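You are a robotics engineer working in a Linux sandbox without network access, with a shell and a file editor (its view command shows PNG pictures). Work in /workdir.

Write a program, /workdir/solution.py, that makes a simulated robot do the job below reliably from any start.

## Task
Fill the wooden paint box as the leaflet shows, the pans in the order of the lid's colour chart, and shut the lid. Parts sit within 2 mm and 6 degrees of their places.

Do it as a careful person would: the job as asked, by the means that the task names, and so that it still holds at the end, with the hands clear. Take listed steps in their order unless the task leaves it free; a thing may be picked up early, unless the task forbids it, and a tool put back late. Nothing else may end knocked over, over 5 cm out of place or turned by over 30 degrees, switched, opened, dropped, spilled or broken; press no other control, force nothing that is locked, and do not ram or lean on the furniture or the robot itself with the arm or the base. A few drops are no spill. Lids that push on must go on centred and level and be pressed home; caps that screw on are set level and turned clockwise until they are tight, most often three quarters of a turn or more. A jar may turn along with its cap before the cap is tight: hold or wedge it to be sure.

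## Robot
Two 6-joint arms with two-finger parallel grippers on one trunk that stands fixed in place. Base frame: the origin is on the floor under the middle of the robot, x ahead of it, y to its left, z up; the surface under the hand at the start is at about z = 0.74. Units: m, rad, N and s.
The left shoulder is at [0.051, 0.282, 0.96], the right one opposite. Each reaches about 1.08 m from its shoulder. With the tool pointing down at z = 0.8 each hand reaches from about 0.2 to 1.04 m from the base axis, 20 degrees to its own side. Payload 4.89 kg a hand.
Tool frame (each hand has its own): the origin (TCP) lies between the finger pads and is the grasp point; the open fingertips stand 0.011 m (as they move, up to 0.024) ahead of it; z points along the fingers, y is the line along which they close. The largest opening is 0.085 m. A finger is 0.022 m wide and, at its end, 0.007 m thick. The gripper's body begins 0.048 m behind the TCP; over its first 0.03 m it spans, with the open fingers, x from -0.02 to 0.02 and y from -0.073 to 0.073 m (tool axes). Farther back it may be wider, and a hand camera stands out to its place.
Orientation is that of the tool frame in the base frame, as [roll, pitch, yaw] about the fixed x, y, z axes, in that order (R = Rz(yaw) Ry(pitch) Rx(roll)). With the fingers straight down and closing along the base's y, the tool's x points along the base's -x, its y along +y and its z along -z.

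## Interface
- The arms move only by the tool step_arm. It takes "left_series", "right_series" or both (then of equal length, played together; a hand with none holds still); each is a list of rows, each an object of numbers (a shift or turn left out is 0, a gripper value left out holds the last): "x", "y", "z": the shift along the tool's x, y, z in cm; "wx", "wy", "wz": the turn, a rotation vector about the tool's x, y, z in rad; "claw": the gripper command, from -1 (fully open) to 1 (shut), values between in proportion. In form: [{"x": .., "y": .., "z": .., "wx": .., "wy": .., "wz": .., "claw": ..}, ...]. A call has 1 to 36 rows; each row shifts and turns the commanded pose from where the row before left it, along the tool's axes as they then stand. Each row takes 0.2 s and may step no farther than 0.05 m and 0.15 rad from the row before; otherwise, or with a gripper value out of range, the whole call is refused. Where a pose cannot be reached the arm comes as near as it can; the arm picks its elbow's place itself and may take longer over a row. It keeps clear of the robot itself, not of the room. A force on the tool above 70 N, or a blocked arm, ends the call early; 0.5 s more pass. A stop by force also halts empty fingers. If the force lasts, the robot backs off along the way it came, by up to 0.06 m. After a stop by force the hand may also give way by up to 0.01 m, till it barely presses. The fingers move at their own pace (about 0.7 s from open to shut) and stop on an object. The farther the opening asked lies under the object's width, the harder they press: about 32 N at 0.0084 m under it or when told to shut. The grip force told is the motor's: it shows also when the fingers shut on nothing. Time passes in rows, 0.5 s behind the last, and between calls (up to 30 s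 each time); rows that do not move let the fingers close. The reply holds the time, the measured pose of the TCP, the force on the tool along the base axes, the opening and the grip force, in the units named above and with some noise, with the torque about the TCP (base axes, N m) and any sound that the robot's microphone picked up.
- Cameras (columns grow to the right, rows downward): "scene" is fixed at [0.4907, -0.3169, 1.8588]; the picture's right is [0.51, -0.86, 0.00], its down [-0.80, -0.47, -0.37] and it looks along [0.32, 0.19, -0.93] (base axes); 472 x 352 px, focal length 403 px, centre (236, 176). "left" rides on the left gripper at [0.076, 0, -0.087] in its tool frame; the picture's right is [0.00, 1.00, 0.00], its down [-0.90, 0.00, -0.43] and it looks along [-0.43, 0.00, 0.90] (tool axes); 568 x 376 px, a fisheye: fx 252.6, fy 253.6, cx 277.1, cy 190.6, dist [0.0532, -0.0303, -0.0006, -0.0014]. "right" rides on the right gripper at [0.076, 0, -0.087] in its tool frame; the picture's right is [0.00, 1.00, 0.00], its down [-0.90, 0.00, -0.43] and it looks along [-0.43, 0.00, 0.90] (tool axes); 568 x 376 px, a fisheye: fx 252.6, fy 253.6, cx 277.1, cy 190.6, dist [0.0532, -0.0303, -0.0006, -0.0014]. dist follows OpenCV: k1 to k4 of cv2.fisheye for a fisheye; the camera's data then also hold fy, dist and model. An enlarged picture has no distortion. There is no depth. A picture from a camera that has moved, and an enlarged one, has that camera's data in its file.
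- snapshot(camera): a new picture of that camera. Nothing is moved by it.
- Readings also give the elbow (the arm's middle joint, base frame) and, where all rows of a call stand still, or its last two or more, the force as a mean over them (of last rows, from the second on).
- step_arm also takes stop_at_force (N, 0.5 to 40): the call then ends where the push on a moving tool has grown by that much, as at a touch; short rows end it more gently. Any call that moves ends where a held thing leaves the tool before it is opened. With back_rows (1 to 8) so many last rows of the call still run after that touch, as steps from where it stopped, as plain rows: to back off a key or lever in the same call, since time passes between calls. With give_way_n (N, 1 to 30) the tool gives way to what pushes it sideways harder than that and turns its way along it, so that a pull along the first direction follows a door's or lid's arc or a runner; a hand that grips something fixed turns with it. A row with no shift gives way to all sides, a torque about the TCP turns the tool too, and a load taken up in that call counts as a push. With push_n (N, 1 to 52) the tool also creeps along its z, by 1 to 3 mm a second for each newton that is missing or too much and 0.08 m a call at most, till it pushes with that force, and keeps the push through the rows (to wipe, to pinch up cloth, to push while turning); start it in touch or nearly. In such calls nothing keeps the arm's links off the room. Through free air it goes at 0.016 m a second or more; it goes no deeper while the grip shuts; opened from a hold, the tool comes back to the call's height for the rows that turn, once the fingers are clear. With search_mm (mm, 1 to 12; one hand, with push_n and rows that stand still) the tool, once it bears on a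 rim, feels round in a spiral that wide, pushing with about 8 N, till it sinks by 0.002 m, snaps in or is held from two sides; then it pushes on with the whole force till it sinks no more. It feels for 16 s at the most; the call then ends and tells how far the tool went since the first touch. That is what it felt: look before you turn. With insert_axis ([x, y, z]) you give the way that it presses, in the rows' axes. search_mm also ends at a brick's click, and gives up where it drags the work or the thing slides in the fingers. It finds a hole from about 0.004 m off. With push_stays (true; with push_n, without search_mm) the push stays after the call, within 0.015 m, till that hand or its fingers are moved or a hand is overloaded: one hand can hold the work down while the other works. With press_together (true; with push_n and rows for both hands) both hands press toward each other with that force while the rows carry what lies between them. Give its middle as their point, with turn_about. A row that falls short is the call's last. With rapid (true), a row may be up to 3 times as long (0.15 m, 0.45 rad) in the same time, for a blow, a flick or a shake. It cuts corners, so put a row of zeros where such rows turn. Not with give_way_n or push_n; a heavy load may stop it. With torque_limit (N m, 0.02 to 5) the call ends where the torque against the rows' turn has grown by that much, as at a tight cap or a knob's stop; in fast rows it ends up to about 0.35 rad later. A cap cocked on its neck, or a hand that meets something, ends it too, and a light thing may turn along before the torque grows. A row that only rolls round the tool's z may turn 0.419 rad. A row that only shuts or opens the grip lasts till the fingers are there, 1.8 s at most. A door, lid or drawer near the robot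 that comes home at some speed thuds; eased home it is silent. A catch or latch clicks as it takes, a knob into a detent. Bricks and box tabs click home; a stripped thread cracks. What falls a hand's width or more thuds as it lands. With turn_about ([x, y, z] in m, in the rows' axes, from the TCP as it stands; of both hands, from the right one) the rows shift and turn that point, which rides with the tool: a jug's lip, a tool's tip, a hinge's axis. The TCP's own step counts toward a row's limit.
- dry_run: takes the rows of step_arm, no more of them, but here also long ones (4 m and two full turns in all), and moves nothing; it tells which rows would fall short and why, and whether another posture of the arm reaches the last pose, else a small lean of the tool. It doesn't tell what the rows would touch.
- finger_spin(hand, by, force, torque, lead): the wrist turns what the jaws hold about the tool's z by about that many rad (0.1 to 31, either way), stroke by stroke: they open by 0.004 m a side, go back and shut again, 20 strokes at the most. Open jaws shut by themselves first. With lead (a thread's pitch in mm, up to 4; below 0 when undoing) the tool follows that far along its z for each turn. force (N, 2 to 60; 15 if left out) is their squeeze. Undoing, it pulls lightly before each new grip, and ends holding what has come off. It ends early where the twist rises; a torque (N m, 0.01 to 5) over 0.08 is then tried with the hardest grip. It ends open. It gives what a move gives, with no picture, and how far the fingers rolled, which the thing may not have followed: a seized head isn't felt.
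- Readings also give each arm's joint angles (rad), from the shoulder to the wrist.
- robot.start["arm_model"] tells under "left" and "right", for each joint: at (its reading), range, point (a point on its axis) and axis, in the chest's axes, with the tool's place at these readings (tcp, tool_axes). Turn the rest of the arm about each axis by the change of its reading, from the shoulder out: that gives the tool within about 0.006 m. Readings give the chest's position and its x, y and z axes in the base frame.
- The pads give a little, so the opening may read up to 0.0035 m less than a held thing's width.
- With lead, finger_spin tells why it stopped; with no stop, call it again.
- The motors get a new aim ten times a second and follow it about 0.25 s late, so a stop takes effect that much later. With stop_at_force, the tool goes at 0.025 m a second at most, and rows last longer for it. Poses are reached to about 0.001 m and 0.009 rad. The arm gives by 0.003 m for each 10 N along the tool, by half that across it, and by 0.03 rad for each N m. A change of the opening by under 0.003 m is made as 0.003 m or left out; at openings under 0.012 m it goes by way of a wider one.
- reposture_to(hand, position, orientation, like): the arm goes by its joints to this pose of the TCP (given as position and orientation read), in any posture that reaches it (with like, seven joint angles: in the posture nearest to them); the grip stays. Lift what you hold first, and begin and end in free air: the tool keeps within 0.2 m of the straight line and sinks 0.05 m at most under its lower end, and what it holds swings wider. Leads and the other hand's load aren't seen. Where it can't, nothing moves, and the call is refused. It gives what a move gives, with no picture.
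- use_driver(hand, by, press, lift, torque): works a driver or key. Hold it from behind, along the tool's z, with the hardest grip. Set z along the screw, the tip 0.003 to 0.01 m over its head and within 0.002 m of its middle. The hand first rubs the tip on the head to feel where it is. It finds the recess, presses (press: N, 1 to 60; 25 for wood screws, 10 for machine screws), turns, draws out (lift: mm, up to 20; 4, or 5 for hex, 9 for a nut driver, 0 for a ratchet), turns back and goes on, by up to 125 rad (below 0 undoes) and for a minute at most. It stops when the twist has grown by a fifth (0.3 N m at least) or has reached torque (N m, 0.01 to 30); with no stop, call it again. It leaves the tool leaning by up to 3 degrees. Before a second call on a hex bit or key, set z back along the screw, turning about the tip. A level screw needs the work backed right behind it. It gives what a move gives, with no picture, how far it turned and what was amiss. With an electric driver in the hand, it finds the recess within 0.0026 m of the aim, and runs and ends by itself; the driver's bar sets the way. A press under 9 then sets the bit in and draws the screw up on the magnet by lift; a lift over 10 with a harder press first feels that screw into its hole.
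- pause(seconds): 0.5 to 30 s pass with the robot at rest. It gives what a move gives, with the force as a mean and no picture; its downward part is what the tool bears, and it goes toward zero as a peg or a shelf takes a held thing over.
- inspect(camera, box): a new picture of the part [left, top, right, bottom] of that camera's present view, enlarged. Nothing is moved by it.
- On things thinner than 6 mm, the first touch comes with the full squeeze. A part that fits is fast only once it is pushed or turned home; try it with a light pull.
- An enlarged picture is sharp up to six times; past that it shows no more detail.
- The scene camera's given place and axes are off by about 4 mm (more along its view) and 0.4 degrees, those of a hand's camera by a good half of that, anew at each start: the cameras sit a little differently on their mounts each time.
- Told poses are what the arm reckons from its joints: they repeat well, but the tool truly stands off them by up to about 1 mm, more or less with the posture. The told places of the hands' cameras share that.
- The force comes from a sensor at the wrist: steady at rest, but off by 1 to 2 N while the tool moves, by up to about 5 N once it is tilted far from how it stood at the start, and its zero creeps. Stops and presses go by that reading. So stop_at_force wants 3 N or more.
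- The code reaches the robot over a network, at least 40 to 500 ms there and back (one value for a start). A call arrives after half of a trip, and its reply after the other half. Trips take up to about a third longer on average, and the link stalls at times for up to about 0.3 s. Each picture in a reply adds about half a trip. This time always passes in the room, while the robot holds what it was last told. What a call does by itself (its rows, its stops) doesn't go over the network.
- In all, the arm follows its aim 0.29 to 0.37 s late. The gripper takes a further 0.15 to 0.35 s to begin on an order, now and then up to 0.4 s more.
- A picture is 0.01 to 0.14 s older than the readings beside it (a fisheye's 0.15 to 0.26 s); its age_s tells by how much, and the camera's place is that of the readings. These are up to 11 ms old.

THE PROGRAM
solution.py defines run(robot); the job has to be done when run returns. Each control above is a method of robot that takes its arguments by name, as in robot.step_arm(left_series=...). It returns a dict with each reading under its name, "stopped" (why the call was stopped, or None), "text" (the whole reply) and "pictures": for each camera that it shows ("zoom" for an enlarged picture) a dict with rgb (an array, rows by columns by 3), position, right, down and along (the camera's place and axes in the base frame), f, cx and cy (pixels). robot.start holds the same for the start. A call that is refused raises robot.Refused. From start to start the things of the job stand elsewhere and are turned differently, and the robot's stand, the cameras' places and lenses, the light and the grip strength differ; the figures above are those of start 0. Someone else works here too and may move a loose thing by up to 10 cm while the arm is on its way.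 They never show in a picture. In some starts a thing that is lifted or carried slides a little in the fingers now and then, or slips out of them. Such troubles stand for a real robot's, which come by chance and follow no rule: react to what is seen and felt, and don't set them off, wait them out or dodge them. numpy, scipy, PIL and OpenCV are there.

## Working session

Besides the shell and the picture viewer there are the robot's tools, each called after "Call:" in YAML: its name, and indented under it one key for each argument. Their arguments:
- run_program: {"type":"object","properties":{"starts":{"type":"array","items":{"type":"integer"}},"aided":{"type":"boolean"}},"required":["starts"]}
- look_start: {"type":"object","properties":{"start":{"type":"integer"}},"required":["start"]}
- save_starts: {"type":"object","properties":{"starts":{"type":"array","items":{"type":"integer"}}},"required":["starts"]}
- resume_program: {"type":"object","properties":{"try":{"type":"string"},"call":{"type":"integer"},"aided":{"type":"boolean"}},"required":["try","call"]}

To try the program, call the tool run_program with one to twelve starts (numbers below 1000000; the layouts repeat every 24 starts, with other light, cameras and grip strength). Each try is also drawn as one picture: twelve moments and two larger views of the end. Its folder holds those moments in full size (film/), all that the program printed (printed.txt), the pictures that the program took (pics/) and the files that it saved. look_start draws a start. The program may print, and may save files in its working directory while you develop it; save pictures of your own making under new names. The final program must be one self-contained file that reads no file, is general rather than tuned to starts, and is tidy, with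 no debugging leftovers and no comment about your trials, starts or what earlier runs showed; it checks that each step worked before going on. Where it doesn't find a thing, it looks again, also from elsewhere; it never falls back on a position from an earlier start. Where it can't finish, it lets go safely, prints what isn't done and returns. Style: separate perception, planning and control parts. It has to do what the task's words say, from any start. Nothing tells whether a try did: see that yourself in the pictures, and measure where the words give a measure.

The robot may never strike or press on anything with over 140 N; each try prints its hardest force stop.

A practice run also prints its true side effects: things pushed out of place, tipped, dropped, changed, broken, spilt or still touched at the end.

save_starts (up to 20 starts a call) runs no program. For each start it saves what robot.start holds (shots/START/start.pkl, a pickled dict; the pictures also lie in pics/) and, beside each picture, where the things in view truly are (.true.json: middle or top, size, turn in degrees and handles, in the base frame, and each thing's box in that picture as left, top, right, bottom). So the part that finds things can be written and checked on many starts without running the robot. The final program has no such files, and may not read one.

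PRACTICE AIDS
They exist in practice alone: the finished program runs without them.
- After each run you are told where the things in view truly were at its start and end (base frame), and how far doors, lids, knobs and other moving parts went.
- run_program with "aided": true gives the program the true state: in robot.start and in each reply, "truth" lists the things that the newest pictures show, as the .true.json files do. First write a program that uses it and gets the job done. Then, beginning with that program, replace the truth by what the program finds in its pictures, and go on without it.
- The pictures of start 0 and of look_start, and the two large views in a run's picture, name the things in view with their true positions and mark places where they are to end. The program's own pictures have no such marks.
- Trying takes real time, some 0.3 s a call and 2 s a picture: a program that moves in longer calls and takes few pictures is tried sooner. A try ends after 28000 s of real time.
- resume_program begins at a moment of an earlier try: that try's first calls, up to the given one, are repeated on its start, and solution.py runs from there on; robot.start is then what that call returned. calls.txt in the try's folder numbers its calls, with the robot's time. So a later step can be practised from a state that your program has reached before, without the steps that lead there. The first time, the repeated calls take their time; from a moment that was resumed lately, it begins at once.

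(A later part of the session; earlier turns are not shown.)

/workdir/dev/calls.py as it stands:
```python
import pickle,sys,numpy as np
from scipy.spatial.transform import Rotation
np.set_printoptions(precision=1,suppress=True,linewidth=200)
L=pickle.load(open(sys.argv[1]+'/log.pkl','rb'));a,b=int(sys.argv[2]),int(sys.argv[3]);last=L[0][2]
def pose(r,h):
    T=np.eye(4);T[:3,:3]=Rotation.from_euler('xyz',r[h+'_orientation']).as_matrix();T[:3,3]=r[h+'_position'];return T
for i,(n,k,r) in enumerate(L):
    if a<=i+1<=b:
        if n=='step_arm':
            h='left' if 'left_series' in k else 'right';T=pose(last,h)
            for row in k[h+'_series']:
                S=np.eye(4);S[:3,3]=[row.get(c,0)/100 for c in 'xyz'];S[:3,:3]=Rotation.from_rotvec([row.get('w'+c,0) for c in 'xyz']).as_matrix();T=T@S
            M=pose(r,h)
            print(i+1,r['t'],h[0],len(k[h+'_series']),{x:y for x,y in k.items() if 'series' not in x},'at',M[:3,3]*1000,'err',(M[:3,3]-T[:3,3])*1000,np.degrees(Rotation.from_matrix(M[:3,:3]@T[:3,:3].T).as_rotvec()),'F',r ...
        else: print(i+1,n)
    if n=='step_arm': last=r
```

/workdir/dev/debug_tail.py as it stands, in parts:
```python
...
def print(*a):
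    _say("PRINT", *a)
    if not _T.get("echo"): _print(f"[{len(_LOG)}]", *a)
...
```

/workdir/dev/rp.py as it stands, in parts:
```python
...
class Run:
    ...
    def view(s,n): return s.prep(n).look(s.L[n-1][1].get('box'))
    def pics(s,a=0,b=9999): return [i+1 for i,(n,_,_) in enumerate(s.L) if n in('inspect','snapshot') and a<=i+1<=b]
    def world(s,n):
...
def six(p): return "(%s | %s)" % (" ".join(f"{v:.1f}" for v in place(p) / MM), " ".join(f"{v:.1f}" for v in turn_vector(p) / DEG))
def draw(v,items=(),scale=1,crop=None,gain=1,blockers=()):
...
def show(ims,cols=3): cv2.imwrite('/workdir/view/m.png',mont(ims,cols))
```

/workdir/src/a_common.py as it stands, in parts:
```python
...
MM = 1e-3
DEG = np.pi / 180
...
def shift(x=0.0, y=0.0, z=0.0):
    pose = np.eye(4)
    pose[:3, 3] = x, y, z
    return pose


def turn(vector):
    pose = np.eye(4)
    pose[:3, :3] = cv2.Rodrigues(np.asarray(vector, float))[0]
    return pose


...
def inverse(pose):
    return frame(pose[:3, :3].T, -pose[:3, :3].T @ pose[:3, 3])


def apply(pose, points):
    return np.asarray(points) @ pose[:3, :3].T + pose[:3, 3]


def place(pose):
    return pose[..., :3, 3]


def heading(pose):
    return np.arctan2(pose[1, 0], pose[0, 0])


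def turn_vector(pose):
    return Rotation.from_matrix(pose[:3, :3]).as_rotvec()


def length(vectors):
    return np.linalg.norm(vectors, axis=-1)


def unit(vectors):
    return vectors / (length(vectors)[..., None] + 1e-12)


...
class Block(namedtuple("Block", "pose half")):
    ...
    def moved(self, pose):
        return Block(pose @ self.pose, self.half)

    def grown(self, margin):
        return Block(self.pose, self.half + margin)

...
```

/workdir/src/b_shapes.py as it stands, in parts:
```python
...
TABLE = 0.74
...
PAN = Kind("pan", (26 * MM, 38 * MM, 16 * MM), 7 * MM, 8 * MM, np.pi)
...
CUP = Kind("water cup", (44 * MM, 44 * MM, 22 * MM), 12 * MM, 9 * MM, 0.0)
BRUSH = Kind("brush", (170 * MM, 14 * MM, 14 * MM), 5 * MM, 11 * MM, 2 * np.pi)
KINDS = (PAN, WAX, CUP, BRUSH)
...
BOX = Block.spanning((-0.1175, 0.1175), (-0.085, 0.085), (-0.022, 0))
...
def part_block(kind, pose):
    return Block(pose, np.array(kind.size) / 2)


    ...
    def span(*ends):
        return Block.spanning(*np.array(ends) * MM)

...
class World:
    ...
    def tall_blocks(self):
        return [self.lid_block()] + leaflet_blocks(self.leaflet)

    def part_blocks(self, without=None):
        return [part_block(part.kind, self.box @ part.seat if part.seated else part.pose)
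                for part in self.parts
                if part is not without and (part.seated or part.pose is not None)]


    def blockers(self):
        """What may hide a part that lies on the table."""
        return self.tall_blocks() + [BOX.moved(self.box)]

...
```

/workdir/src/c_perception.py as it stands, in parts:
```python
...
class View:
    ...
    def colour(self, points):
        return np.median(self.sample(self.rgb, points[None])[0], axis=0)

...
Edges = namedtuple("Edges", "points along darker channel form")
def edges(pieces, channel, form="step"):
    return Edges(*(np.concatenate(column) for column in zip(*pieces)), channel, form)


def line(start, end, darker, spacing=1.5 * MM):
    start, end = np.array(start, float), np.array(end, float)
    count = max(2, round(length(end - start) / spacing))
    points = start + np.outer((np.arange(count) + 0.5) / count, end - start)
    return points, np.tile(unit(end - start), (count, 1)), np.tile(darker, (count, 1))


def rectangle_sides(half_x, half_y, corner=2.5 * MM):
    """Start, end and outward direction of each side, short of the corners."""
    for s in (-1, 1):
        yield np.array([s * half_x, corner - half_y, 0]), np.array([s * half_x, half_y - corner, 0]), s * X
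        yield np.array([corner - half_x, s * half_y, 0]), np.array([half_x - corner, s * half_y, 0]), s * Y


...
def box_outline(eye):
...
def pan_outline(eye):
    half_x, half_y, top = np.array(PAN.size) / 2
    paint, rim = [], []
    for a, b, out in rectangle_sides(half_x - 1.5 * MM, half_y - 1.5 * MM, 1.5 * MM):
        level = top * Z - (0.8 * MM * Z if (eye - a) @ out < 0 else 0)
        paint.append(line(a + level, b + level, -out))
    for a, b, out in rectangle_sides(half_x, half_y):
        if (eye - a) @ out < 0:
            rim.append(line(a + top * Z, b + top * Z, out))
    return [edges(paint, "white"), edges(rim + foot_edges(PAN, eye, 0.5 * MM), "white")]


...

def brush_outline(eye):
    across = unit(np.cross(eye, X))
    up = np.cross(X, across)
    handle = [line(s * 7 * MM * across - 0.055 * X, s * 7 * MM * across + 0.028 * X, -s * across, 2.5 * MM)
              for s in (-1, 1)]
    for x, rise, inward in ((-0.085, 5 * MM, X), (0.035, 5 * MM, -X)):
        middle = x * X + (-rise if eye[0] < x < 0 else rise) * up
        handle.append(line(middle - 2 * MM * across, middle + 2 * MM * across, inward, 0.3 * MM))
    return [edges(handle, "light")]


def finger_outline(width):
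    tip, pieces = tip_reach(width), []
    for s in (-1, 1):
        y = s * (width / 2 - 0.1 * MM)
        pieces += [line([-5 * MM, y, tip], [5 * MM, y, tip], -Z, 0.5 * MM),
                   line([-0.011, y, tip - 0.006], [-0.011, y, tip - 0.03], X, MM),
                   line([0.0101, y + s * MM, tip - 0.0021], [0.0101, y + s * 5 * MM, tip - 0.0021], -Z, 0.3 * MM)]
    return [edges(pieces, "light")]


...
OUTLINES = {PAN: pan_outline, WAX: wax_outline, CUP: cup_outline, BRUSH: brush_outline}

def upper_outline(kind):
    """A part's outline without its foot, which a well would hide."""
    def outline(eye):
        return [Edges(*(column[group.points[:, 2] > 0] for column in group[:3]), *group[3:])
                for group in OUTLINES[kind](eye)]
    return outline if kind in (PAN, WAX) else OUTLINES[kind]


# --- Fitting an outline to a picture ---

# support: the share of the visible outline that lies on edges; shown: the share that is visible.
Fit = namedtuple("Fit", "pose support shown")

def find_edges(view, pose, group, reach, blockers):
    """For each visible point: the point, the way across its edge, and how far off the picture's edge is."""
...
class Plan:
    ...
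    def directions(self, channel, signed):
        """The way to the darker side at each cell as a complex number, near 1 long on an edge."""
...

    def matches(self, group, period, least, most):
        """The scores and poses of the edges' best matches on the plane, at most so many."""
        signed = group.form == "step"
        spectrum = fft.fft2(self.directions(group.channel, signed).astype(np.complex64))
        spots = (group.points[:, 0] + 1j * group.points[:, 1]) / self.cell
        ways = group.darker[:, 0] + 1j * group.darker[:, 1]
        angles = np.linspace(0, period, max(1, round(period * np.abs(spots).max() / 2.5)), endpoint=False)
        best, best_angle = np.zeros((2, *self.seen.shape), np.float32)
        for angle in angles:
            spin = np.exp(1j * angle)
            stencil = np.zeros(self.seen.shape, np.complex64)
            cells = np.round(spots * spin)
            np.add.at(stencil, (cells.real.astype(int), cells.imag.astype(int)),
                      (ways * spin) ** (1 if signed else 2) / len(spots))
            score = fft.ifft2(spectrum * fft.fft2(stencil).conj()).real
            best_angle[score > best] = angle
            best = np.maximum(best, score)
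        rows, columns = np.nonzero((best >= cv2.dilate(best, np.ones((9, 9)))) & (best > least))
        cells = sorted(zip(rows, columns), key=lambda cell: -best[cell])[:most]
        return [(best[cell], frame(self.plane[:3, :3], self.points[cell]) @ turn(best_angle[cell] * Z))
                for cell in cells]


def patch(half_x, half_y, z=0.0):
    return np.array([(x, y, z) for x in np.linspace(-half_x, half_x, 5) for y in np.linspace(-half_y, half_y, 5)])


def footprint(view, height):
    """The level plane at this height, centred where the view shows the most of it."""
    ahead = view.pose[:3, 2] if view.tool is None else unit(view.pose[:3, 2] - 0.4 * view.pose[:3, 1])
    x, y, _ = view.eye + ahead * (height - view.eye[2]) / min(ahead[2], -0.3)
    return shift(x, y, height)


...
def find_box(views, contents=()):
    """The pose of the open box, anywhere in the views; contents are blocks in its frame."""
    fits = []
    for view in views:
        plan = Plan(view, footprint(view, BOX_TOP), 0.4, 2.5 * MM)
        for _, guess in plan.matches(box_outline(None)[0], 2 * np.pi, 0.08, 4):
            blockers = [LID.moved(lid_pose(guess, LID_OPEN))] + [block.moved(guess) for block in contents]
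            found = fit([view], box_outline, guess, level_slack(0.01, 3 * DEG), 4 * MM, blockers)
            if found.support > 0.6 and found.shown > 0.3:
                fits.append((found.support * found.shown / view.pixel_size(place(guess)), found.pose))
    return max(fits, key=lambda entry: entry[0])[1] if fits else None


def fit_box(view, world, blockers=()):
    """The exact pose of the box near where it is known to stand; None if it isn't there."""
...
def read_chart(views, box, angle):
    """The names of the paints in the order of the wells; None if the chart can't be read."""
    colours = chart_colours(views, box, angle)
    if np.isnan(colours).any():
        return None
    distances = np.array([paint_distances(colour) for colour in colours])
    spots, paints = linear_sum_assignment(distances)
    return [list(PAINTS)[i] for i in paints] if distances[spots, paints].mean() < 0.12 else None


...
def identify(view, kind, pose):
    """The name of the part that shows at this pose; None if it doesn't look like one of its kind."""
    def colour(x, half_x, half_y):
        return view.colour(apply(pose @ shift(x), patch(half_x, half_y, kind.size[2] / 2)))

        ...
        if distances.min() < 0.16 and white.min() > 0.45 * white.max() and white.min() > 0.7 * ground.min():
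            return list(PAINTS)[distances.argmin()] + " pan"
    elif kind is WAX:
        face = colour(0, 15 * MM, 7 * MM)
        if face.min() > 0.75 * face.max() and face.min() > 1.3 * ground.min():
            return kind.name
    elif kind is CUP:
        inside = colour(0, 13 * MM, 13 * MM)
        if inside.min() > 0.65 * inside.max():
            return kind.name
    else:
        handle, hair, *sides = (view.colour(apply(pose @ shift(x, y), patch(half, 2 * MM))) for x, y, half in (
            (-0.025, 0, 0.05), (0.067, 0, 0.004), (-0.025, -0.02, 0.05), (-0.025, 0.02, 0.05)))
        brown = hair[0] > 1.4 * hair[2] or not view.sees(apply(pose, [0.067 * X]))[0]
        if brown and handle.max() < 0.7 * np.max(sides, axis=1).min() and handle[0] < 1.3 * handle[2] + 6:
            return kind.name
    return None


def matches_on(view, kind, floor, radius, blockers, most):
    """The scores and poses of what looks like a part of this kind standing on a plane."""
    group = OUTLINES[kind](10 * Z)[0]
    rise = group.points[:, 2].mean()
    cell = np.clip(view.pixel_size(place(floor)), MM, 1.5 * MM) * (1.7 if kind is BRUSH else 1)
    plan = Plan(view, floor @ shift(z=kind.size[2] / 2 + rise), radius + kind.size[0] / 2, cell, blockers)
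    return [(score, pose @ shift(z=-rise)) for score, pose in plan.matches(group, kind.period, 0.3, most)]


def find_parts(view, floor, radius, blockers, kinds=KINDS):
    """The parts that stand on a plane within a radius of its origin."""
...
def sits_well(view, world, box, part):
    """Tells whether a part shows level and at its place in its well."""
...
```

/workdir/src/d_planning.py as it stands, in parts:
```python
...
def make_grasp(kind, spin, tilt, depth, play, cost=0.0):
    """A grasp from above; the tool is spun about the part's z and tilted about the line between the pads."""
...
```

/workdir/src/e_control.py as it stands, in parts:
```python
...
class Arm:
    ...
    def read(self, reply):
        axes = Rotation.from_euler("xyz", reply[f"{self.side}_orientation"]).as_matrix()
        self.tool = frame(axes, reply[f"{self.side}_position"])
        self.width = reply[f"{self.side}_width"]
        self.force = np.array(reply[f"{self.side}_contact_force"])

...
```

View /workdir/view/m.png

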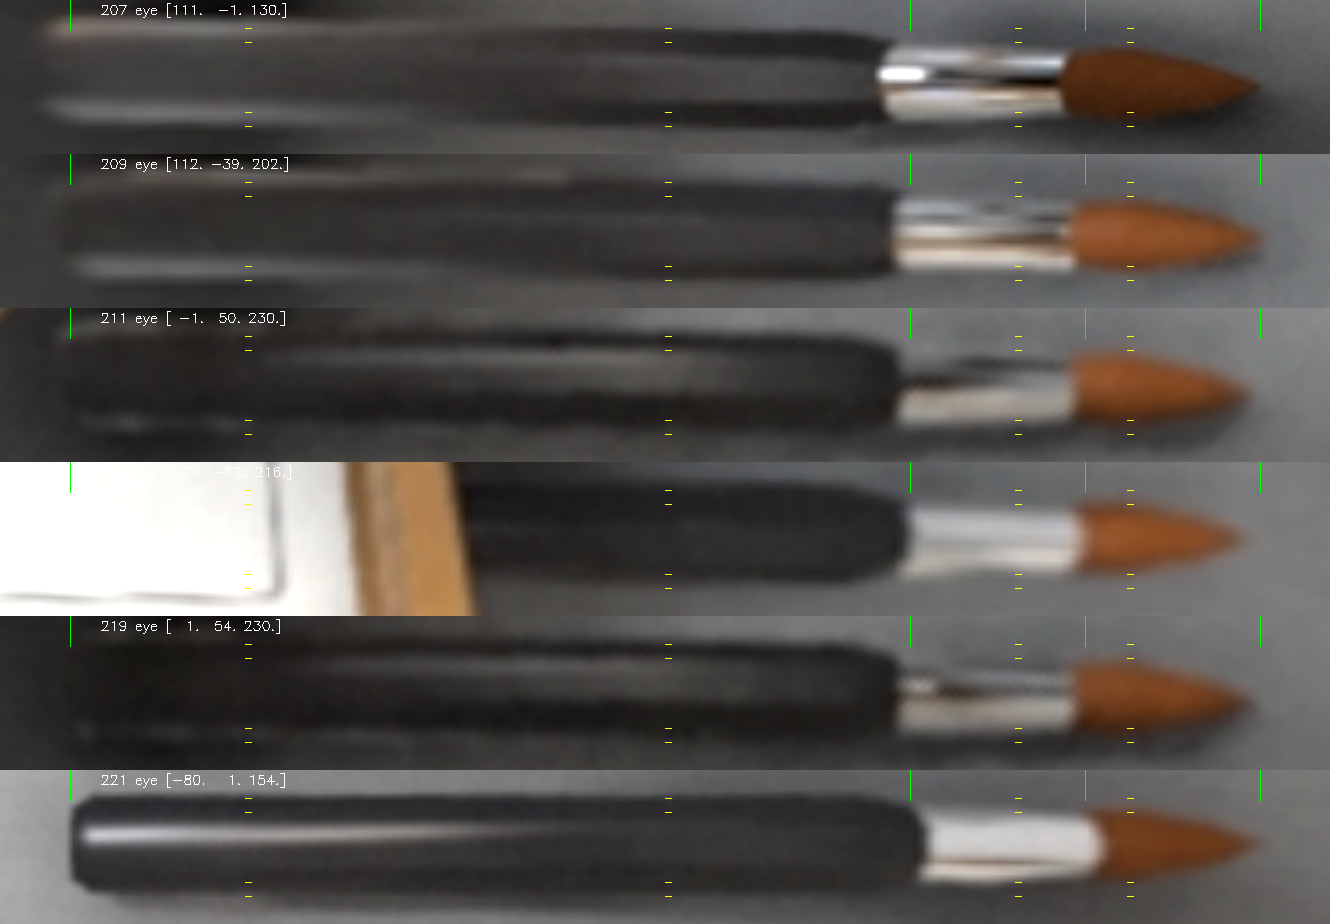

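```bash
cd /workdir; export OMP_NUM_THREADS=1; python3 - <<'E'
import sys;sys.path.insert(0,'dev');from ed import Ed
with Ed('src/c_perception.py') as e:
    e.span('def brush_outline','def finger_outline','''def brush_outline(eye):
    across = unit(np.cross(eye, X))
    up = np.cross(X, across)

    def sides(profile, spacing):
        return [line((x0 * X + s * r0 * across) * MM, (x1 * X + s * r1 * across) * MM, -s * across, spacing)
                for (x0, r0), (x1, r1) in zip(profile, profile[1:]) for s in (-1, 1)]

    def band(x, radius, darker):
        middle = (x * X + radius * up) * MM
        return line(middle - 2 * MM * across, middle + 2 * MM * across, darker, 0.4 * MM)

    handle = sides([(-78, 6.7), (22, 6.7)], 5 * MM) + [band(-85, 5 if eye[0] > -0.085 else -5, X)]
    head = sides([(60, 4.6), (66, 4.9), (72, 4.3), (78, 2.8), (82, 1.4)], 1.5 * MM)
    return [edges(handle, "light"), edges(head + [band(33.6, 5, -X), band(58.5, 4.5, X)], "white")]


''')
    e.span('def upper_outline','# --- Fitting an outline','''def upper_outline(kind):
    """What shows of a part's outline in a well too, which hides its foot and is as dark as the brush."""
    def outline(eye):
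        groups = OUTLINES[kind](eye)
        if kind is BRUSH:
            return [groups[0]._replace(channel="white", form="either"), groups[1]]
        return [Edges(*(column[(group.points[:, 2] > 0) | (kind is CUP)] for column in group[:3]), *group[3:])
                for group in groups]
    return outline


''')
    e.span('    def matches(self','        rows, columns = np.nonzero((best','''    def scores(self, group, angles):
        """For each angle, how many of the edges' points match around each cell."""
        signed = group.form == "step"
        spectrum = fft.fft2(self.directions(group.channel, signed).astype(np.complex64))
        spots, ways = (column[:, 0] + 1j * column[:, 1] for column in (group.points / self.cell, group.darker))
        for spin in np.exp(1j * angles):
            stencil, cells = np.zeros(self.seen.shape, np.complex64), np.round(spots * spin)
            np.add.at(stencil, (cells.real.astype(int), cells.imag.astype(int)), (ways * spin) ** (1 if signed else 2))
            yield fft.ifft2(spectrum * fft.fft2(stencil).conj()).real

    def matches(self, groups, period, least, most):
        """The scores and poses of the edges' best matches on the plane, at most so many."""
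        radii = length(np.vstack([group.points[:, :2] for group in groups])) / self.cell
        angles = np.linspace(0, period, max(1, round(period * radii.max() / 2.5)), endpoint=False)
        best, best_angle = np.zeros((2, *self.seen.shape), np.float32)
        for angle, *scores in zip(angles, *(self.scores(group, angles) for group in groups)):
            score = sum(scores) / len(radii)
            best_angle[score > best] = angle
            best = np.maximum(best, score)
''')
    e.rep('plan.matches(box_outline(None)[0], ','plan.matches(box_outline(None), ')
    e.rep('''    group = OUTLINES[kind](10 * Z)[0]
    rise = group.points[:, 2].mean()''','''    groups = OUTLINES[kind](10 * Z)[:2 if kind is BRUSH else 1]
    rise = groups[0].points[:, 2].mean()''')
    e.rep('plan.matches(group, kind','plan.matches(groups, kind')
    e.span('        handle, hair, *sides =','    return None\n\n\ndef matches_on','''        handle, ferrule, hair = (view.colour(apply(pose @ shift(x), patch(half, 2 * MM, 4 * MM)))
                                 for x, half in ((0, 0.025), (0.046, 0.008), (0.067, 0.004)))
        if hair[0] > 1.6 * hair[2] and ferrule.min() > 1.3 * handle.min() and handle[0] < 1.3 * handle[2] + 6:
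            return kind.name
''')
    e.rep('if inside.min() > 0.65 * inside.max():','if inside.min() > 0.65 * inside.max() and inside.max() > 0.45 * ground.max():')
with Ed('src/b_shapes.py') as e:
    e.rep('self.tall_blocks() + [BOX.moved(self.box)]','self.tall_blocks() + [BOX.moved(shift(z=MM) @ self.box)]')
E
sed -n 6,16p runs/010_start5/trace.txt | cut -c1-200; grep -B3 -A14 "left the tool" runs/010_start2/trace.txt | cut -c1-170 | head -20;  grep -B14 -A2 "go into its well" runs/010_start9/trace.txt | cut -c1-130;  python3 dev/calls.py runs/010_start9 165 172; python3 dev/calls.py runs/010_start2 254 262
python3 - <<'E'
exec(open('dev/rp.py').read())
_fit=fit
def fit(*a,**k):
    global LF;LF=_fit(*a,**k);return LF
for run,ns in (('010_start5',(207,209,211,213,215)),('010_start2',(221,))):
    R=Run(run)
    for n in ns:
        v=R.view(n);W=R.world(n);print(n,[(place(s.pose),round(heading(s.pose)/DEG,1),round(s.quality)) for s in find_parts(v,footprint(v,TABLE),.2,W.blockers(),[BRUSH,CUP])])
for run,n in (('010_start2',232),('010_start6',208),('010_start9',253)):
    R=Run(run);W=R.world(n)
    for m in R.pics(n,n+6):
        v=R.view(m);b=fit_box(v,W);print(m,sits_well(v,W,b,W.parts[-1]),round(LF.support,2),six(inverse(b@W.parts[-1].seat)@LF.pose))
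E
```

```text
[32 64s] distinct 
[32 64s] PRINT Trying again: the yellow pan isn't where it was.
[32 64s] SEARCH yellow pan [0.84  0.199 0.748]
[34 66s] distinct pink pan 701.8,245.3,748.0@77.2 q366; red pan 755.3,188.8,748.0@156.1 q361; blue pan 794.0,280.0,748.0@35.8 q285; yellow pan 904.8,200.8,748.0@50.8 q154; green pan 804.1,348.0,748.0@
[36 72s] distinct yellow pan 905.8,202.4,748.0@50.7 q241; pink pan 703.5,245.9,748.0@77.6 q229; red pan 756.2,189.0,748.0@156.2 q186; blue pan 794.6,280.5,748.0@35.6 q181; green pan 805.0,348.6,748.0@
[38 80s] distinct blue pan 793.0,281.1,748.0@35.5 q532; red pan 754.7,189.5,748.0@156.3 q470; pink pan 701.1,246.1,748.0@77.1 q350; yellow pan 904.2,202.1,748.0@51.2 q261
[38 80s] find_fallen sup 0.68 0.67 max 0.68 905.3,201.9,745.9@50.9 tilt 2
[38 80s] search 904.2,202.1,748.0@51.2
[40 97s] distinct yellow pan 905.1,202.1,748.0@51.1 q763
[40 97s] PICK yellow pan left tilt 5 w38 o50 
[46 110s] fit_held sup 1.00 (0.0 0.0 0.3 | -0.0 -1.0 0.1)
[83 157s] sits_well pink pan True sup 0.93 (0.3 -0.3 0.0 | -0.0 -0.0 -0.0)
[85 161s] distinct purple pan 577.6,-363.6,748.0@168.3 q650
[85 161s] PICK purple pan right tilt 10 w38 o50 
[90 170s] STOP stopped in row 4 (right hand): the held thing left the tool; the commanded pose is now the measured one
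[90 170s] PRINT Trying again: the right arm was stopped: stopped in row 4 (right hand): the held thing left the tool; the commanded pose is now the measured one.
[91 172s] SEARCH purple pan [ 0.665 -0.285  0.816]
[93 174s] distinct brown pan 610.4,-274.3,748.0@132.8 q531; purple pan 603.2,-339.3,748.0@168.1 q414; teal pan 634.9,-198.5,748.0@12.7 q316; black pan 660.3,-33.5,748.0@3
[95 180s] distinct water cup 770.0,-413.7,751.0@0.0 q452; purple pan 603.5,-338.4,748.0@168.4 q405; brown pan 611.1,-273.7,748.0@133.1 q374; teal pan 635.3,-197.9,748.0@1
[97 188s] distinct water cup 769.2,-413.0,751.0@0.0 q448; brush 859.1,-401.8,747.0@-90.8 q439; brown pan 609.7,-273.2,748.0@132.9 q428; purple pan 602.6,-337.9,748.0@169.
[97 188s] find_fallen sup 0.89 0.89 max 0.90 603.2,-338.6,748.6@168.2 tilt 1
[97 188s] search 602.6,-337.9,748.0@169.0
[99 205s] distinct purple pan 603.5,-338.5,748.0@168.2 q769
[99 205s] PICK purple pan right tilt 10 w38 o50 
[105 216s] fit_held sup 0.94 (0.4 0.0 0.3 | 0.0 1.5 0.3)
[105 216s] fit_box sup 0.87 0.86 (0.2 0.2 -0.2 | 0.1 0.2 -0.3) 880.5,-119.0,761.8@-16.2
[107 221s] RELEASE off (-1.0 0.2 -0.5 | -0.2 1.9 0.2) w 37.9 F [-0.8  0.3  3.6]
[110 224s] fit_box sup 0.90 0.90 (0.1 -0.0 -0.3 | 0.1 0.2 0.1) 880.6,-119.1,761.7@-16.1
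[110 224s] sits_well purple pan True sup 0.82 (0.1 -0.0 0.0 | -0.0 -0.0 0.1)
[112 229s] distinct blue pan 638.2,201.2,748.0@61.3 q769
[155 377s] fit_box sup 0.78 0.78 (-0.1 -0.1 -0.1 | -0.2 -0.1 0.0) 779.8,-19.8,761.9@-102.2
[157 383s] RELEASE off (-0.5 0.8 -1.6 | 0.2 1.4 0.2) w 38.0 F [-0.2 -0.4  2.1]
[160 387s] fit_box sup 0.76 0.76 (0.1 0.0 -0.1 | -0.2 -0.1 0.0) 779.9,-19.9,761.9@-102.2
[160 387s] sits_well green pan True sup 0.82 (0.1 0.3 0.0 | 0.0 -0.0 -0.1)
[163 397s] distinct brown pan 712.9,-351.6,748.0@143.2 q770
[163 397s] PICK brown pan right tilt 0 w38 o50 
[169 412s] fit_held sup 0.82 (0.3 -0.0 -1.8 | -0.0 1.3 -0.0)
[169 412s] fit_box sup 0.79 0.79 (-2.1 -0.2 0.5 | 0.1 0.2 -0.2) 780.1,-17.8,762.5@-102.4
[171 418s] STOP stopped in row 7 (right hand): the force on the tool changed by as much as was asked; the commanded pose now lies 
[172 420s] STOP stopped in row 6 (right hand): the force on the tool changed by as much as was asked; the commanded pose now lies 
[174 422s] fit_held sup 0.91 (0.3 -0.0 -1.8 | -0.0 1.3 -0.0)
[174 422s] fit_box sup 0.79 0.79 (-0.1 -0.1 0.4 | 0.1 0.2 0.0) 780.0,-17.6,762.4@-102.4
[178 430s] fit_held sup 0.88 (0.3 -0.0 -1.8 | -0.0 1.3 0.0)
[178 430s] fit_box sup 0.80 0.80 (0.1 -0.1 0.4 | 0.1 0.2 -0.0) 779.9,-17.7,762.4@-102.4
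[181 438s] PRINT Trying again: the brown pan doesn't go into its well.
[184 448s] STOP stopped in row 12 (right hand): the force on the tool changed by as much as was asked; the commanded pose now lies
[184 448s] RELEASE off (0.0 0.6 -3.8 | -0.1 -0.1 0.0) w 38.0 F [ 0.4 -1.2  1.4]
165 402.9 r 7 {'stop_at_force': 5} at [ 712.5 -351.4  770.5] err [-0.4  0.2 -0.5] [ 0.2 -0.3  0.2] F [0.6, -1.2, 0.4] w 0.05 0.0 
166 404.7 r 1 {} at [ 712.5 -351.3  770.6] err [0.  0.1 0.1] [-0.1  0.1 -0. ] F [0.6, -1.2, 0.1] w 0.038 29.7 
167 407.3 r 7 {} at [ 713.3 -351.5  815.2] err [0.4 0.1 0.2] [-0.1  0.2  0.2] F [0.3, -1.4, -0.5] w 0.038 29.3 
168 412.2 r 18 {} at [767.3 -18.3 815.3] err [ 1.3 -0.4 -0.7] [-0.1 -0.1 -0.4] F [0.4, -1.0, 0.3] w 0.038 29.9 
169 inspect
170 415.5 r 5 {} at [766.5 -14.5 799.8] err [0.2 0.5 0.6] [-0.2 -0.2  0.2] F [0.2, -1.0, 0.1] w 0.038 29.7 
171 417.9 r 9 {'stop_at_force': 8} at [767.  -15.  794.6] err [ 0.7 -0.1  6.9] [ 0.2  0.2 -0.2] F [0.2, -2.0, 0.5] w 0.038 29.9 row 7 (
172 420.1 r 7 {'stop_at_force': 12} at [766.9 -15.1 794.5] err [-0.1 -0.1  6.8] [0. 0. 0.] F [0.1, -1.7, 1.1] w 0.038 30.0 row 6 (
254 577.2 r 23 {} at [852.1 -51.6 982.8] err [0.  0.1 0. ] [-0.  -0.   0.1] F [0.6, -0.3, 1.1] w 0.0312 0.0 
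255 578.9 r 5 {} at [853.2 -47.2 968.7] err [-0.3 -0.3 -0. ] [-0.1 -0.1 -0. ] F [0.4, -0.4, 1.9] w 0.0312 0.1 
256 589.6 r 36 {'stop_at_force': 10} at [ 823.3 -151.8  799. ] err [-0.3 -1.  -0.3] [0.2 0.1 0. ] F [-1.2, -4.1, 1.8] w 0.0832 1.8 
257 591.0 r 3 {'stop_at_force': 10} at [ 824.  -150.2  794.4] err [ 0.2 -0.1  0.2] [-0.1  0.1 -0.1] F [-1.9, -5.1, 1.9] w 0.0832 2.9 
258 593.3 r 8 {} at [ 819.6 -163.1  836.9] err [-0.3  2.   0.2] [ 0.3 -0.2  0.2] F [0.3, -0.2, 0.8] w 0.0825 0.1 
259 snapshot
260 596.2 r 8 {} at [ 862.8 -176.4  833. ] err [-0.4 -0.5 -0.4] [ 0.1 -0.  -0.3] F [-0.1, 0.7, 0.1] w 0.0 29.7 
261 600.6 r 19 {'stop_at_force': 6} at [ 863.5 -176.1  802.7] err [0.7 0.3 3.3] [0. 0. 0.] F [0.1, 0.3, 1.5] w 0.0 26.6 row 19 
262 602.0 r 3 {} at [ 862.8 -176.2  832.7] err [ 0.   0.2 -0.3] [0. 0. 0.] F [-0.2, 0.3, 0.3] w 0.0 29.3 
207 []
209 [(array([ 0.924, -0.139,  0.747]), np.float64(-91.6), 300), (array([ 0.916, -0.139,  0.747]), np.float64(-85.1), 163)]
211 [(array([ 0.929, -0.137,  0.747]), np.float64(-95.3), 226)]
213 [(array([ 0.923, -0.136,  0.747]), np.float64(-91.3), 342)]
215 [(array([ 0.924, -0.138,  0.747]), np.float64(-91.6), 267)]
221 [(array([ 0.86 , -0.403,  0.747]), np.float64(-91.4), 557), (array([ 0.948, -0.389,  0.751]), np.float64(0.0), 196)]
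232 False 0.78 (2.2 -0.4 0.0 | -0.0 0.0 0.5)
234 False 0.86 (2.1 -0.2 -0.0 | -0.0 0.0 0.3)
236 True 0.67 (1.4 -0.3 0.0 | 0.0 0.0 0.4)
238 True 0.7 (1.4 0.7 -0.0 | -0.0 0.0 -0.7)
208 False 0.73 (-3.4 -0.3 0.0 | -0.0 -0.0 0.9)
210 False 0.81 (-2.7 -0.2 -0.0 | -0.0 -0.0 0.8)
212 False 0.76 (-2.6 0.6 -0.0 | 0.0 0.0 0.3)
214 False 0.75 (-2.7 0.1 0.0 | 0.0 0.0 0.7)
253 True 0.7 (1.3 0.3 0.0 | 0.0 0.0 0.5)
255 True 0.88 (1.5 0.4 0.0 | -0.0 0.0 0.3)
257 False 0.78 (1.6 1.0 -0.0 | -0.0 0.0 -0.1)
259 False 0.74 (1.5 -0.7 0.0 | 0.0 0.0 1.5)
```

```bash
cd /workdir; export OMP_NUM_THREADS=1; sed -i 's/(170 \* MM, 14 \* MM, 14 \* MM), 5 \* MM/(170 * MM, 14 * MM, 14 * MM), 4 * MM/' src/b_shapes.py; python3 - <<'E'
exec(open('dev/rp.py').read())
_fit=fit;LF=[]
def fit(*a,**k):
    r=_fit(*a,**k);LF.append((a,r));return r
R=Run('010_start9');ims=[]
for n in (169,160):
    W=R.world(n-1);v=R.view(n);g=make_grasp(PAN,0,0,.008,.006)
    b=fit_box(v,W,[part_block(PAN,v.tool@inverse(g.tool)).grown(2*MM)] if n==169 else []);a,r=LF[-1];ims.append(draw(v,[(a[1],b)],1.25,gain=1.5,blockers=a[5]));print(six(inverse(W.box)@b),r.support)
R=Run('010_start5');v=R.view(207);W=R.world(207);del LF[:]
print(find_parts(v,shift(.924,-.138,TABLE),.04,W.blockers(),[BRUSH]),[(place(r.pose),heading(r.pose)/DEG,r.support,r.shown,identify(v,BRUSH,r.pose)) for a,r in LF])
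show(ims,2)
E
```

```text
(-2.1 -0.3 0.6 | 0.1 0.2 -0.2) 0.7950089126559715
(0.1 0.1 -0.0 | -0.1 -0.1 -0.1) 0.7220259128386337
[Sighting(name='brush', pose=array([[-0.026,  1.   ,  0.   ,  0.924],
       [-1.   , -0.026,  0.   , -0.138],
       [ 0.   , -0.   ,  1.   ,  0.747],
       [ 0.   ,  0.   ,  0.   ,  1.   ]]), quality=np.float64(260.01333050131535))] [(array([ 0.924, -0.138,  0.747]), np.float64(-91.51370704220885), np.float64(0.66), 1.0, 'brush'), (array([ 0.924, -0.15 ,  0.747]), np.float64(97.01993492982174), np.float64(0.41), 1.0, None), (array([ 0.931, -0.227,  0.747]), np.float64(90.06619608866087), np.float64(0.3088235294117647), 0.68, None), (array([ 0.978, -0.168,  0.747]), np.float64(47.45826998347353), np.float64(0.29), 1.0, None)]
```

View /workdir/view/m.png

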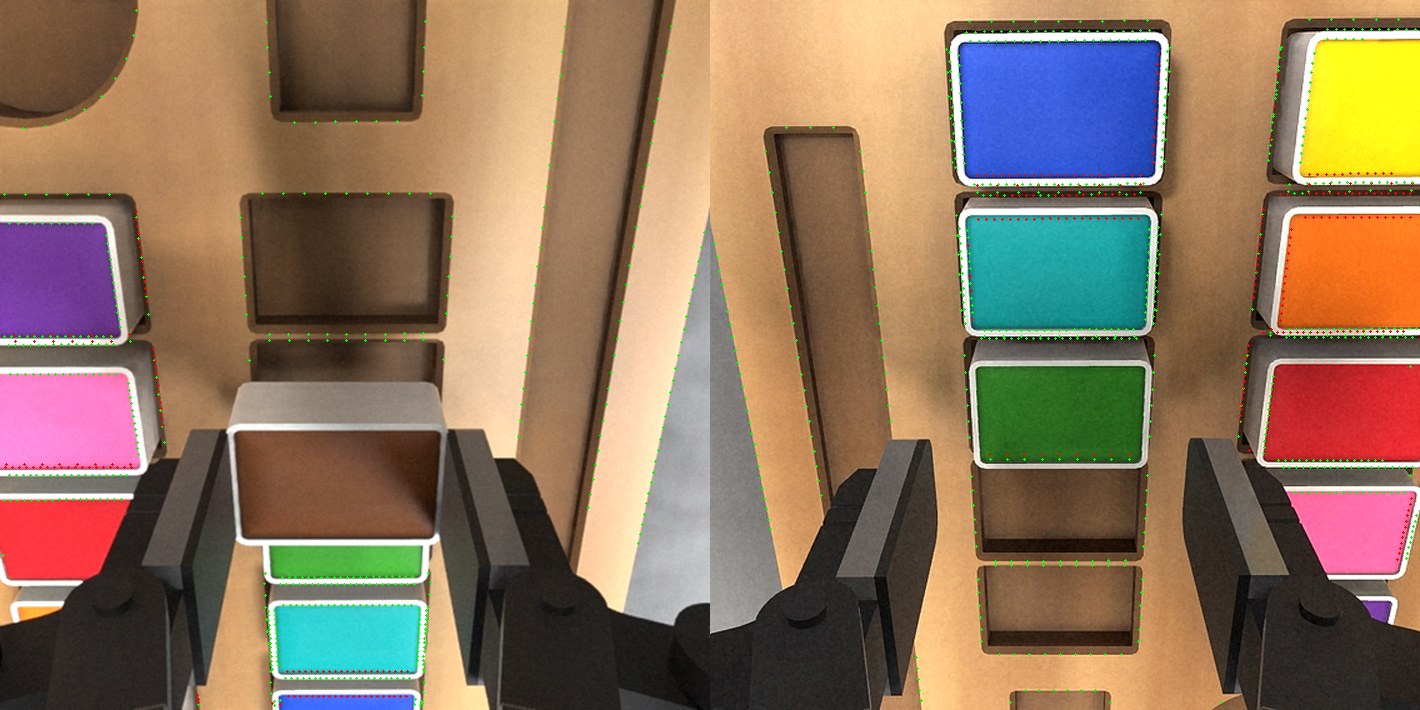

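```bash
cd /workdir; export OMP_NUM_THREADS=1; cat > dev/t3.py <<'E'
exec(open('dev/rp.py').read())
import re,collections
res=collections.defaultdict(list)
def collect(tag,v,outline,pose,bl):
    eye=apply(inverse(pose),v.eye)
    for gi,g in enumerate(outline(eye)):
        P,A,O=find_edges(v,pose,g,.9*MM,bl)
        if not len(P): continue
        side=np.abs(A[:,1])>.7;near=(P[:,0]*eye[0]>0)
        for nm,m in (('side',side),('near',~side&near&(P[:,2]>0)),('far',~side&~near),('foot',~side&near&(P[:,2]<0))):
            if np.isfinite(O[m]).sum()>5: res[tag,gi,nm].append(np.nanmedian(O[m])/MM)
for run in sys.argv[1:]:
    R=Run(run)
    for l in R.trace:
        m=re.match(r'\[(\d+) .*PICK (.*) (left|right) tilt (\d+)',l)
        if m: name,tilt=m[2],int(m[4])
        m=re.match(r'\[(\d+) .*sits_well (.*) True',l)
        if m and R.L[int(m[1])-1][0]=='inspect':
            n=int(m[1]);W=R.world(n);v=R.view(n);p=[p for p in W.parts if p.name==m[2]][0]
            b=fit([v],box_outline,W.box,(.005,.005,.001,.002,.002,.03),.001,W.part_blocks()).pose
            collect('seat '+p.kind.name,v,upper_outline(p.kind),b@p.seat,W.part_blocks(p))
        m=re.match(r'\[(\d+) .*fit_held',l)
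        if m and tilt==0 and name!='brush' and '9' not in run[4:]:
            n=int(m[1]);v=R.view(n);k=[k for k in KINDS if name.endswith(k.name)][0];g=make_grasp(k,0,0,k.grip_depth,.006)
            f=fit([v],OUTLINES[k],v.tool@inverse(g.tool),(.003,.0003,.0003,0,0,.03*(k is not CUP)),.002);collect('held '+k.name,v,OUTLINES[k],f.pose,[])
for k in sorted(res): print(k,len(res[k]),f"{np.median(res[k]):.2f} +- {np.std(res[k]):.2f}")
E
python3 dev/t3.py 010_start2 010_start5 010_start6 010_start9
python3 - <<'E'
exec(open('dev/rp.py').read())
R=Run('010_start9');v=R.view(169);g=make_grasp(PAN,0,0,.008,.006);h=inverse(g.tool);ims=[]
for z,p in ((0,0),(-3,0),(-3,6),(-3,-6)):
    f=fit([v],pan_outline,v.tool@h@shift(z=z*MM)@turn(p*DEG*Y),(.01,.0003,.01,.005,.2,.03),.003);print(f.support,six(g.tool@inverse(v.tool)@f.pose))
    if p==0 and z: ims.append(draw(v,[(pan_outline,f.pose)],3,(place(f.pose),660,520),gain=1.5))
v=R.view(160);W=R.world(160);s=W.box@W.parts[7].seat;ims.append(draw(v,[(pan_outline,s)],4,(place(s),660,520),gain=1.2));show(ims,2)
E
grep -h fit_held runs/010_start9/trace.txt | cut -d' ' -f4- | tr '\n' ';'
```

```text
('held pan', 0, 'far') 22 -0.28 +- 0.23
('held pan', 0, 'near') 22 -0.20 +- 0.08
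('held pan', 0, 'side') 22 -0.14 +- 0.16
('held pan', 1, 'far') 22 -0.13 +- 0.20
('held pan', 1, 'foot') 22 -0.13 +- 0.05
('held water cup', 0, 'far') 1 -0.33 +- 0.00
('held water cup', 0, 'near') 1 -0.23 +- 0.00
('held water cup', 0, 'side') 1 0.23 +- 0.00
('held water cup', 1, 'far') 1 -0.16 +- 0.00
('held wax block', 0, 'far') 2 -0.16 +- 0.15
('held wax block', 0, 'foot') 2 -0.06 +- 0.05
('held wax block', 0, 'side') 2 -0.02 +- 0.02
('seat pan', 0, 'far') 40 -0.70 +- 0.21
('seat pan', 0, 'near') 40 0.05 +- 0.25
('seat pan', 0, 'side') 40 -0.23 +- 0.04
('seat pan', 1, 'far') 40 0.28 +- 0.22
('seat pan', 1, 'side') 40 0.10 +- 0.04
('seat water cup', 0, 'far') 4 -0.28 +- 0.18
('seat water cup', 0, 'near') 4 0.18 +- 0.12
('seat water cup', 0, 'side') 4 0.12 +- 0.15
('seat water cup', 1, 'far') 2 0.24 +- 0.20
('seat water cup', 1, 'foot') 1 0.04 +- 0.00
('seat water cup', 1, 'side') 2 0.37 +- 0.16
('seat wax block', 0, 'far') 4 0.10 +- 0.23
('seat wax block', 0, 'side') 4 0.08 +- 0.05
0.9821428571428571 (-0.1 0.0 -2.2 | 0.0 -1.4 -0.0)
0.9821428571428571 (-0.1 0.0 -2.2 | 0.0 -1.4 -0.0)
0.9821428571428571 (-0.1 0.0 -2.2 | 0.0 -1.4 -0.0)
0.9821428571428571 (-0.1 0.0 -2.2 | 0.0 -1.4 -0.0)
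sup 1.00 (1.1 0.0 0.9 | -0.0 1.6 0.3);sup 0.96 (-0.3 -0.0 1.1 | -0.0 -2.5 0.3);sup 1.00 (-0.9 -0.0 -0.4 | 0.0 -2.1 0.0);sup 0.98 (-1.3 -0.0 1.2 | 0.0 -1.6 0.0);sup 0.99 (-0.2 -0.0 1.0 | -0.0 -1.5 0.3);sup 0.99 (-0.8 -0.0 0.7 | 0.0 -2.0 0.1);sup 0.99 (-0.1 -0.0 0.7 | -0.0 1.4 -0.1);sup 0.96 (0.5 0.0 -0.2 | -0.0 2.3 0.1);sup 0.97 (0.5 0.0 -0.1 | 0.0 2.3 0.1);sup 0.95 (0.2 0.0 -0.9 | 0.0 1.6 0.3);sup 0.82 (0.3 -0.0 -1.8 | -0.0 1.3 -0.0);sup 0.91 (0.3 -0.0 -1.8 | -0.0 1.3 -0.0);sup 0.88 (0.3 -0.0 -1.8 | -0.0 1.3 0.0);sup 0.99 (0.5 -0.0 1.3 | -0.0 1.8 -0.1);sup 0.99 (0.5 0.0 0.5 | 0.0 1.9 0.3);sup 0.87 (0.0 0.0 0.3 | -0.0 0.1 -0.2);sup 0.87 (-0.3 0.2 0.4 | 0.0 -0.2 -0.0);sup 0.62 0.41 max 0.69 (-0.4 0.2 0.1 | 0.0 -0.3 -0.1);
```

View /workdir/view/m.png

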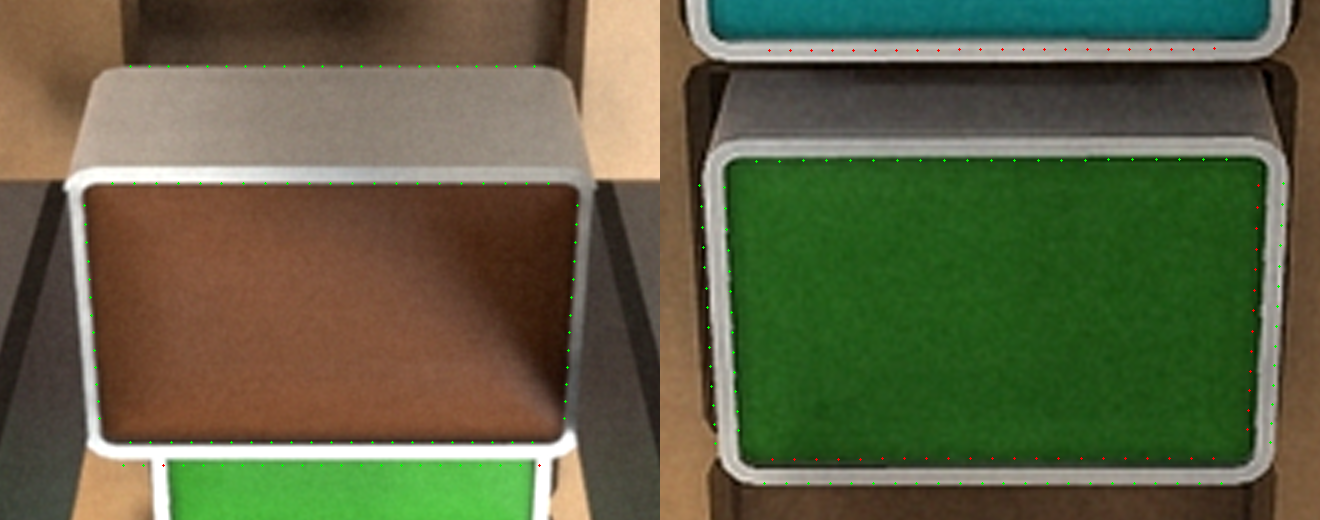

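```bash
cd /workdir; export OMP_NUM_THREADS=1; python3 - <<'E'
import sys;sys.path.insert(0,'dev');from ed import Ed
with Ed('src/c_perception.py') as e:
    e.span('    paint, rim = [], []','    return [edges(paint','''    paint = [line(a + top * Z, b + top * Z, -out)
             for a, b, out in rectangle_sides(half_x - 1.3 * MM, half_y - 1.3 * MM, 1.5 * MM)]
    rim = [line(a + top * Z, b + top * Z, out) for a, b, out in rectangle_sides(half_x, half_y) if (eye - a) @ out < 0]
''')
E
cat >> dev/t3.py <<'E'
for run in sys.argv[1:]:
    R=Run(run);o=[]
    for l in R.trace:
        m=re.match(r'\[(\d+) .*PICK (.*) (left|right) tilt (\d+)',l)
        if m: name,tilt,side=m[2],int(m[4]),m[3]
        m=re.match(r'\[(\d+) .*fit_held',l)
        if m and (tilt==0 or name=='brush'):
            v=R.view(int(m[1]));k=[k for k in KINDS if name.endswith(k.name)][0]
            for t in {tilt,-tilt}:
                for sp in ((0,np.pi) if k is BRUSH else (0,)):
                    g=make_grasp(k,sp,t*DEG,k.grip_depth,.006)
                    f=fit([v],OUTLINES[k],v.tool@inverse(g.tool),(.005,.0003,.003,.005,.08,.03*(k is not CUP)),.002);d=g.tool@inverse(v.tool)@f.pose
                    if f.support>.6:o.append(f"{name[:3]}{side[0].upper()} {place(d)[0]/MM:.1f},{place(d)[2]/MM:.1f},{turn_vector(d)[1]/DEG:.1f} s{f.support:.2f}")
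    print(run,'; '.join(o))
E
python3 dev/t3.py 010_start2 010_start5 010_start6 010_start9 | grep -v "^('.... w"
```

```text
('held pan', 0, 'far') 22 0.13 +- 0.24
('held pan', 0, 'near') 22 -0.01 +- 0.06
('held pan', 0, 'side') 22 0.09 +- 0.08
('held pan', 1, 'far') 22 0.01 +- 0.24
('held pan', 1, 'foot') 22 -0.10 +- 0.06
('held pan', 1, 'side') 1 -0.46 +- 0.00
('seat pan', 0, 'far') 40 -0.07 +- 0.21
('seat pan', 0, 'near') 40 0.23 +- 0.24
('seat pan', 0, 'side') 40 0.07 +- 0.03
('seat pan', 1, 'far') 40 0.28 +- 0.22
('seat pan', 1, 'side') 40 0.10 +- 0.04
010_start2 yelL -0.1,0.5,-0.5 s1.00; oraR 0.3,-0.4,-0.2 s1.00; redR 0.8,-0.9,-0.6 s1.00; bluR 0.5,-0.9,-0.4 s1.00; teaR 0.7,-0.8,-0.5 s1.00; broR 1.0,-0.6,-0.8 s1.00; bruR -1.2,2.5,1.3 s0.80
010_start5 oraL 1.7,-2.4,-0.2 s1.00; redL 1.1,-1.4,-0.2 s1.00; pinL 1.8,-5.6,1.6 s1.00; purR 0.8,-1.0,0.1 s0.98; bluL 0.9,-1.6,0.3 s0.98; teaR 1.4,-1.0,-0.2 s1.00; greL 0.8,-2.1,0.1 s1.00; greL 0.7,-1.9,-0.1 s1.00; broR 0.7,-0.7,-0.2 s0.98; blaL 0.7,-1.5,0.2 s1.00; waxL 0.8,-0.7,0.9 s0.87; watR 0.0,1.8,0.3 s0.78
010_start6 redL 0.8,-2.2,-0.3 s0.99; pinL 1.4,-1.8,-0.8 s0.99; purR 0.3,-0.4,-0.6 s0.99; teaR 1.0,-0.4,-0.5 s0.99; broR 0.9,-0.2,-0.4 s0.98; blaL 0.8,-1.3,-0.3 s0.99; waxL 0.2,-0.0,0.1 s1.00; bruR 0.7,3.7,-9.5 s0.82; bruR 1.2,3.1,-0.4 s0.86
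010_start9 yelL -0.2,-0.7,-0.5 s1.00; redR 0.0,-2.1,-1.2 s0.99; pinR -0.5,-0.3,-0.7 s0.98; purR 0.7,-0.5,-0.6 s1.00; bluL 0.2,-0.9,-1.0 s1.00; teaR 1.0,-0.9,-0.4 s1.00; greL 0.6,-2.0,-1.3 s1.00; greL 0.6,-2.0,-1.3 s1.00; greL 0.6,-2.0,-1.3 s1.00; broR 0.9,-4.0,-0.1 s1.00; broR 0.9,-4.0,-0.2 s1.00; broR 0.9,-4.0,-0.2 s0.98; broR 0.3,-0.1,-0.9 s0.98; blaL 0.5,-1.2,-0.9 s1.00; waxL -0.1,0.4,0.1 s0.86; watR -0.5,0.5,-0.2 s0.86; bruR 0.3,-0.2,0.9 s0.85
```

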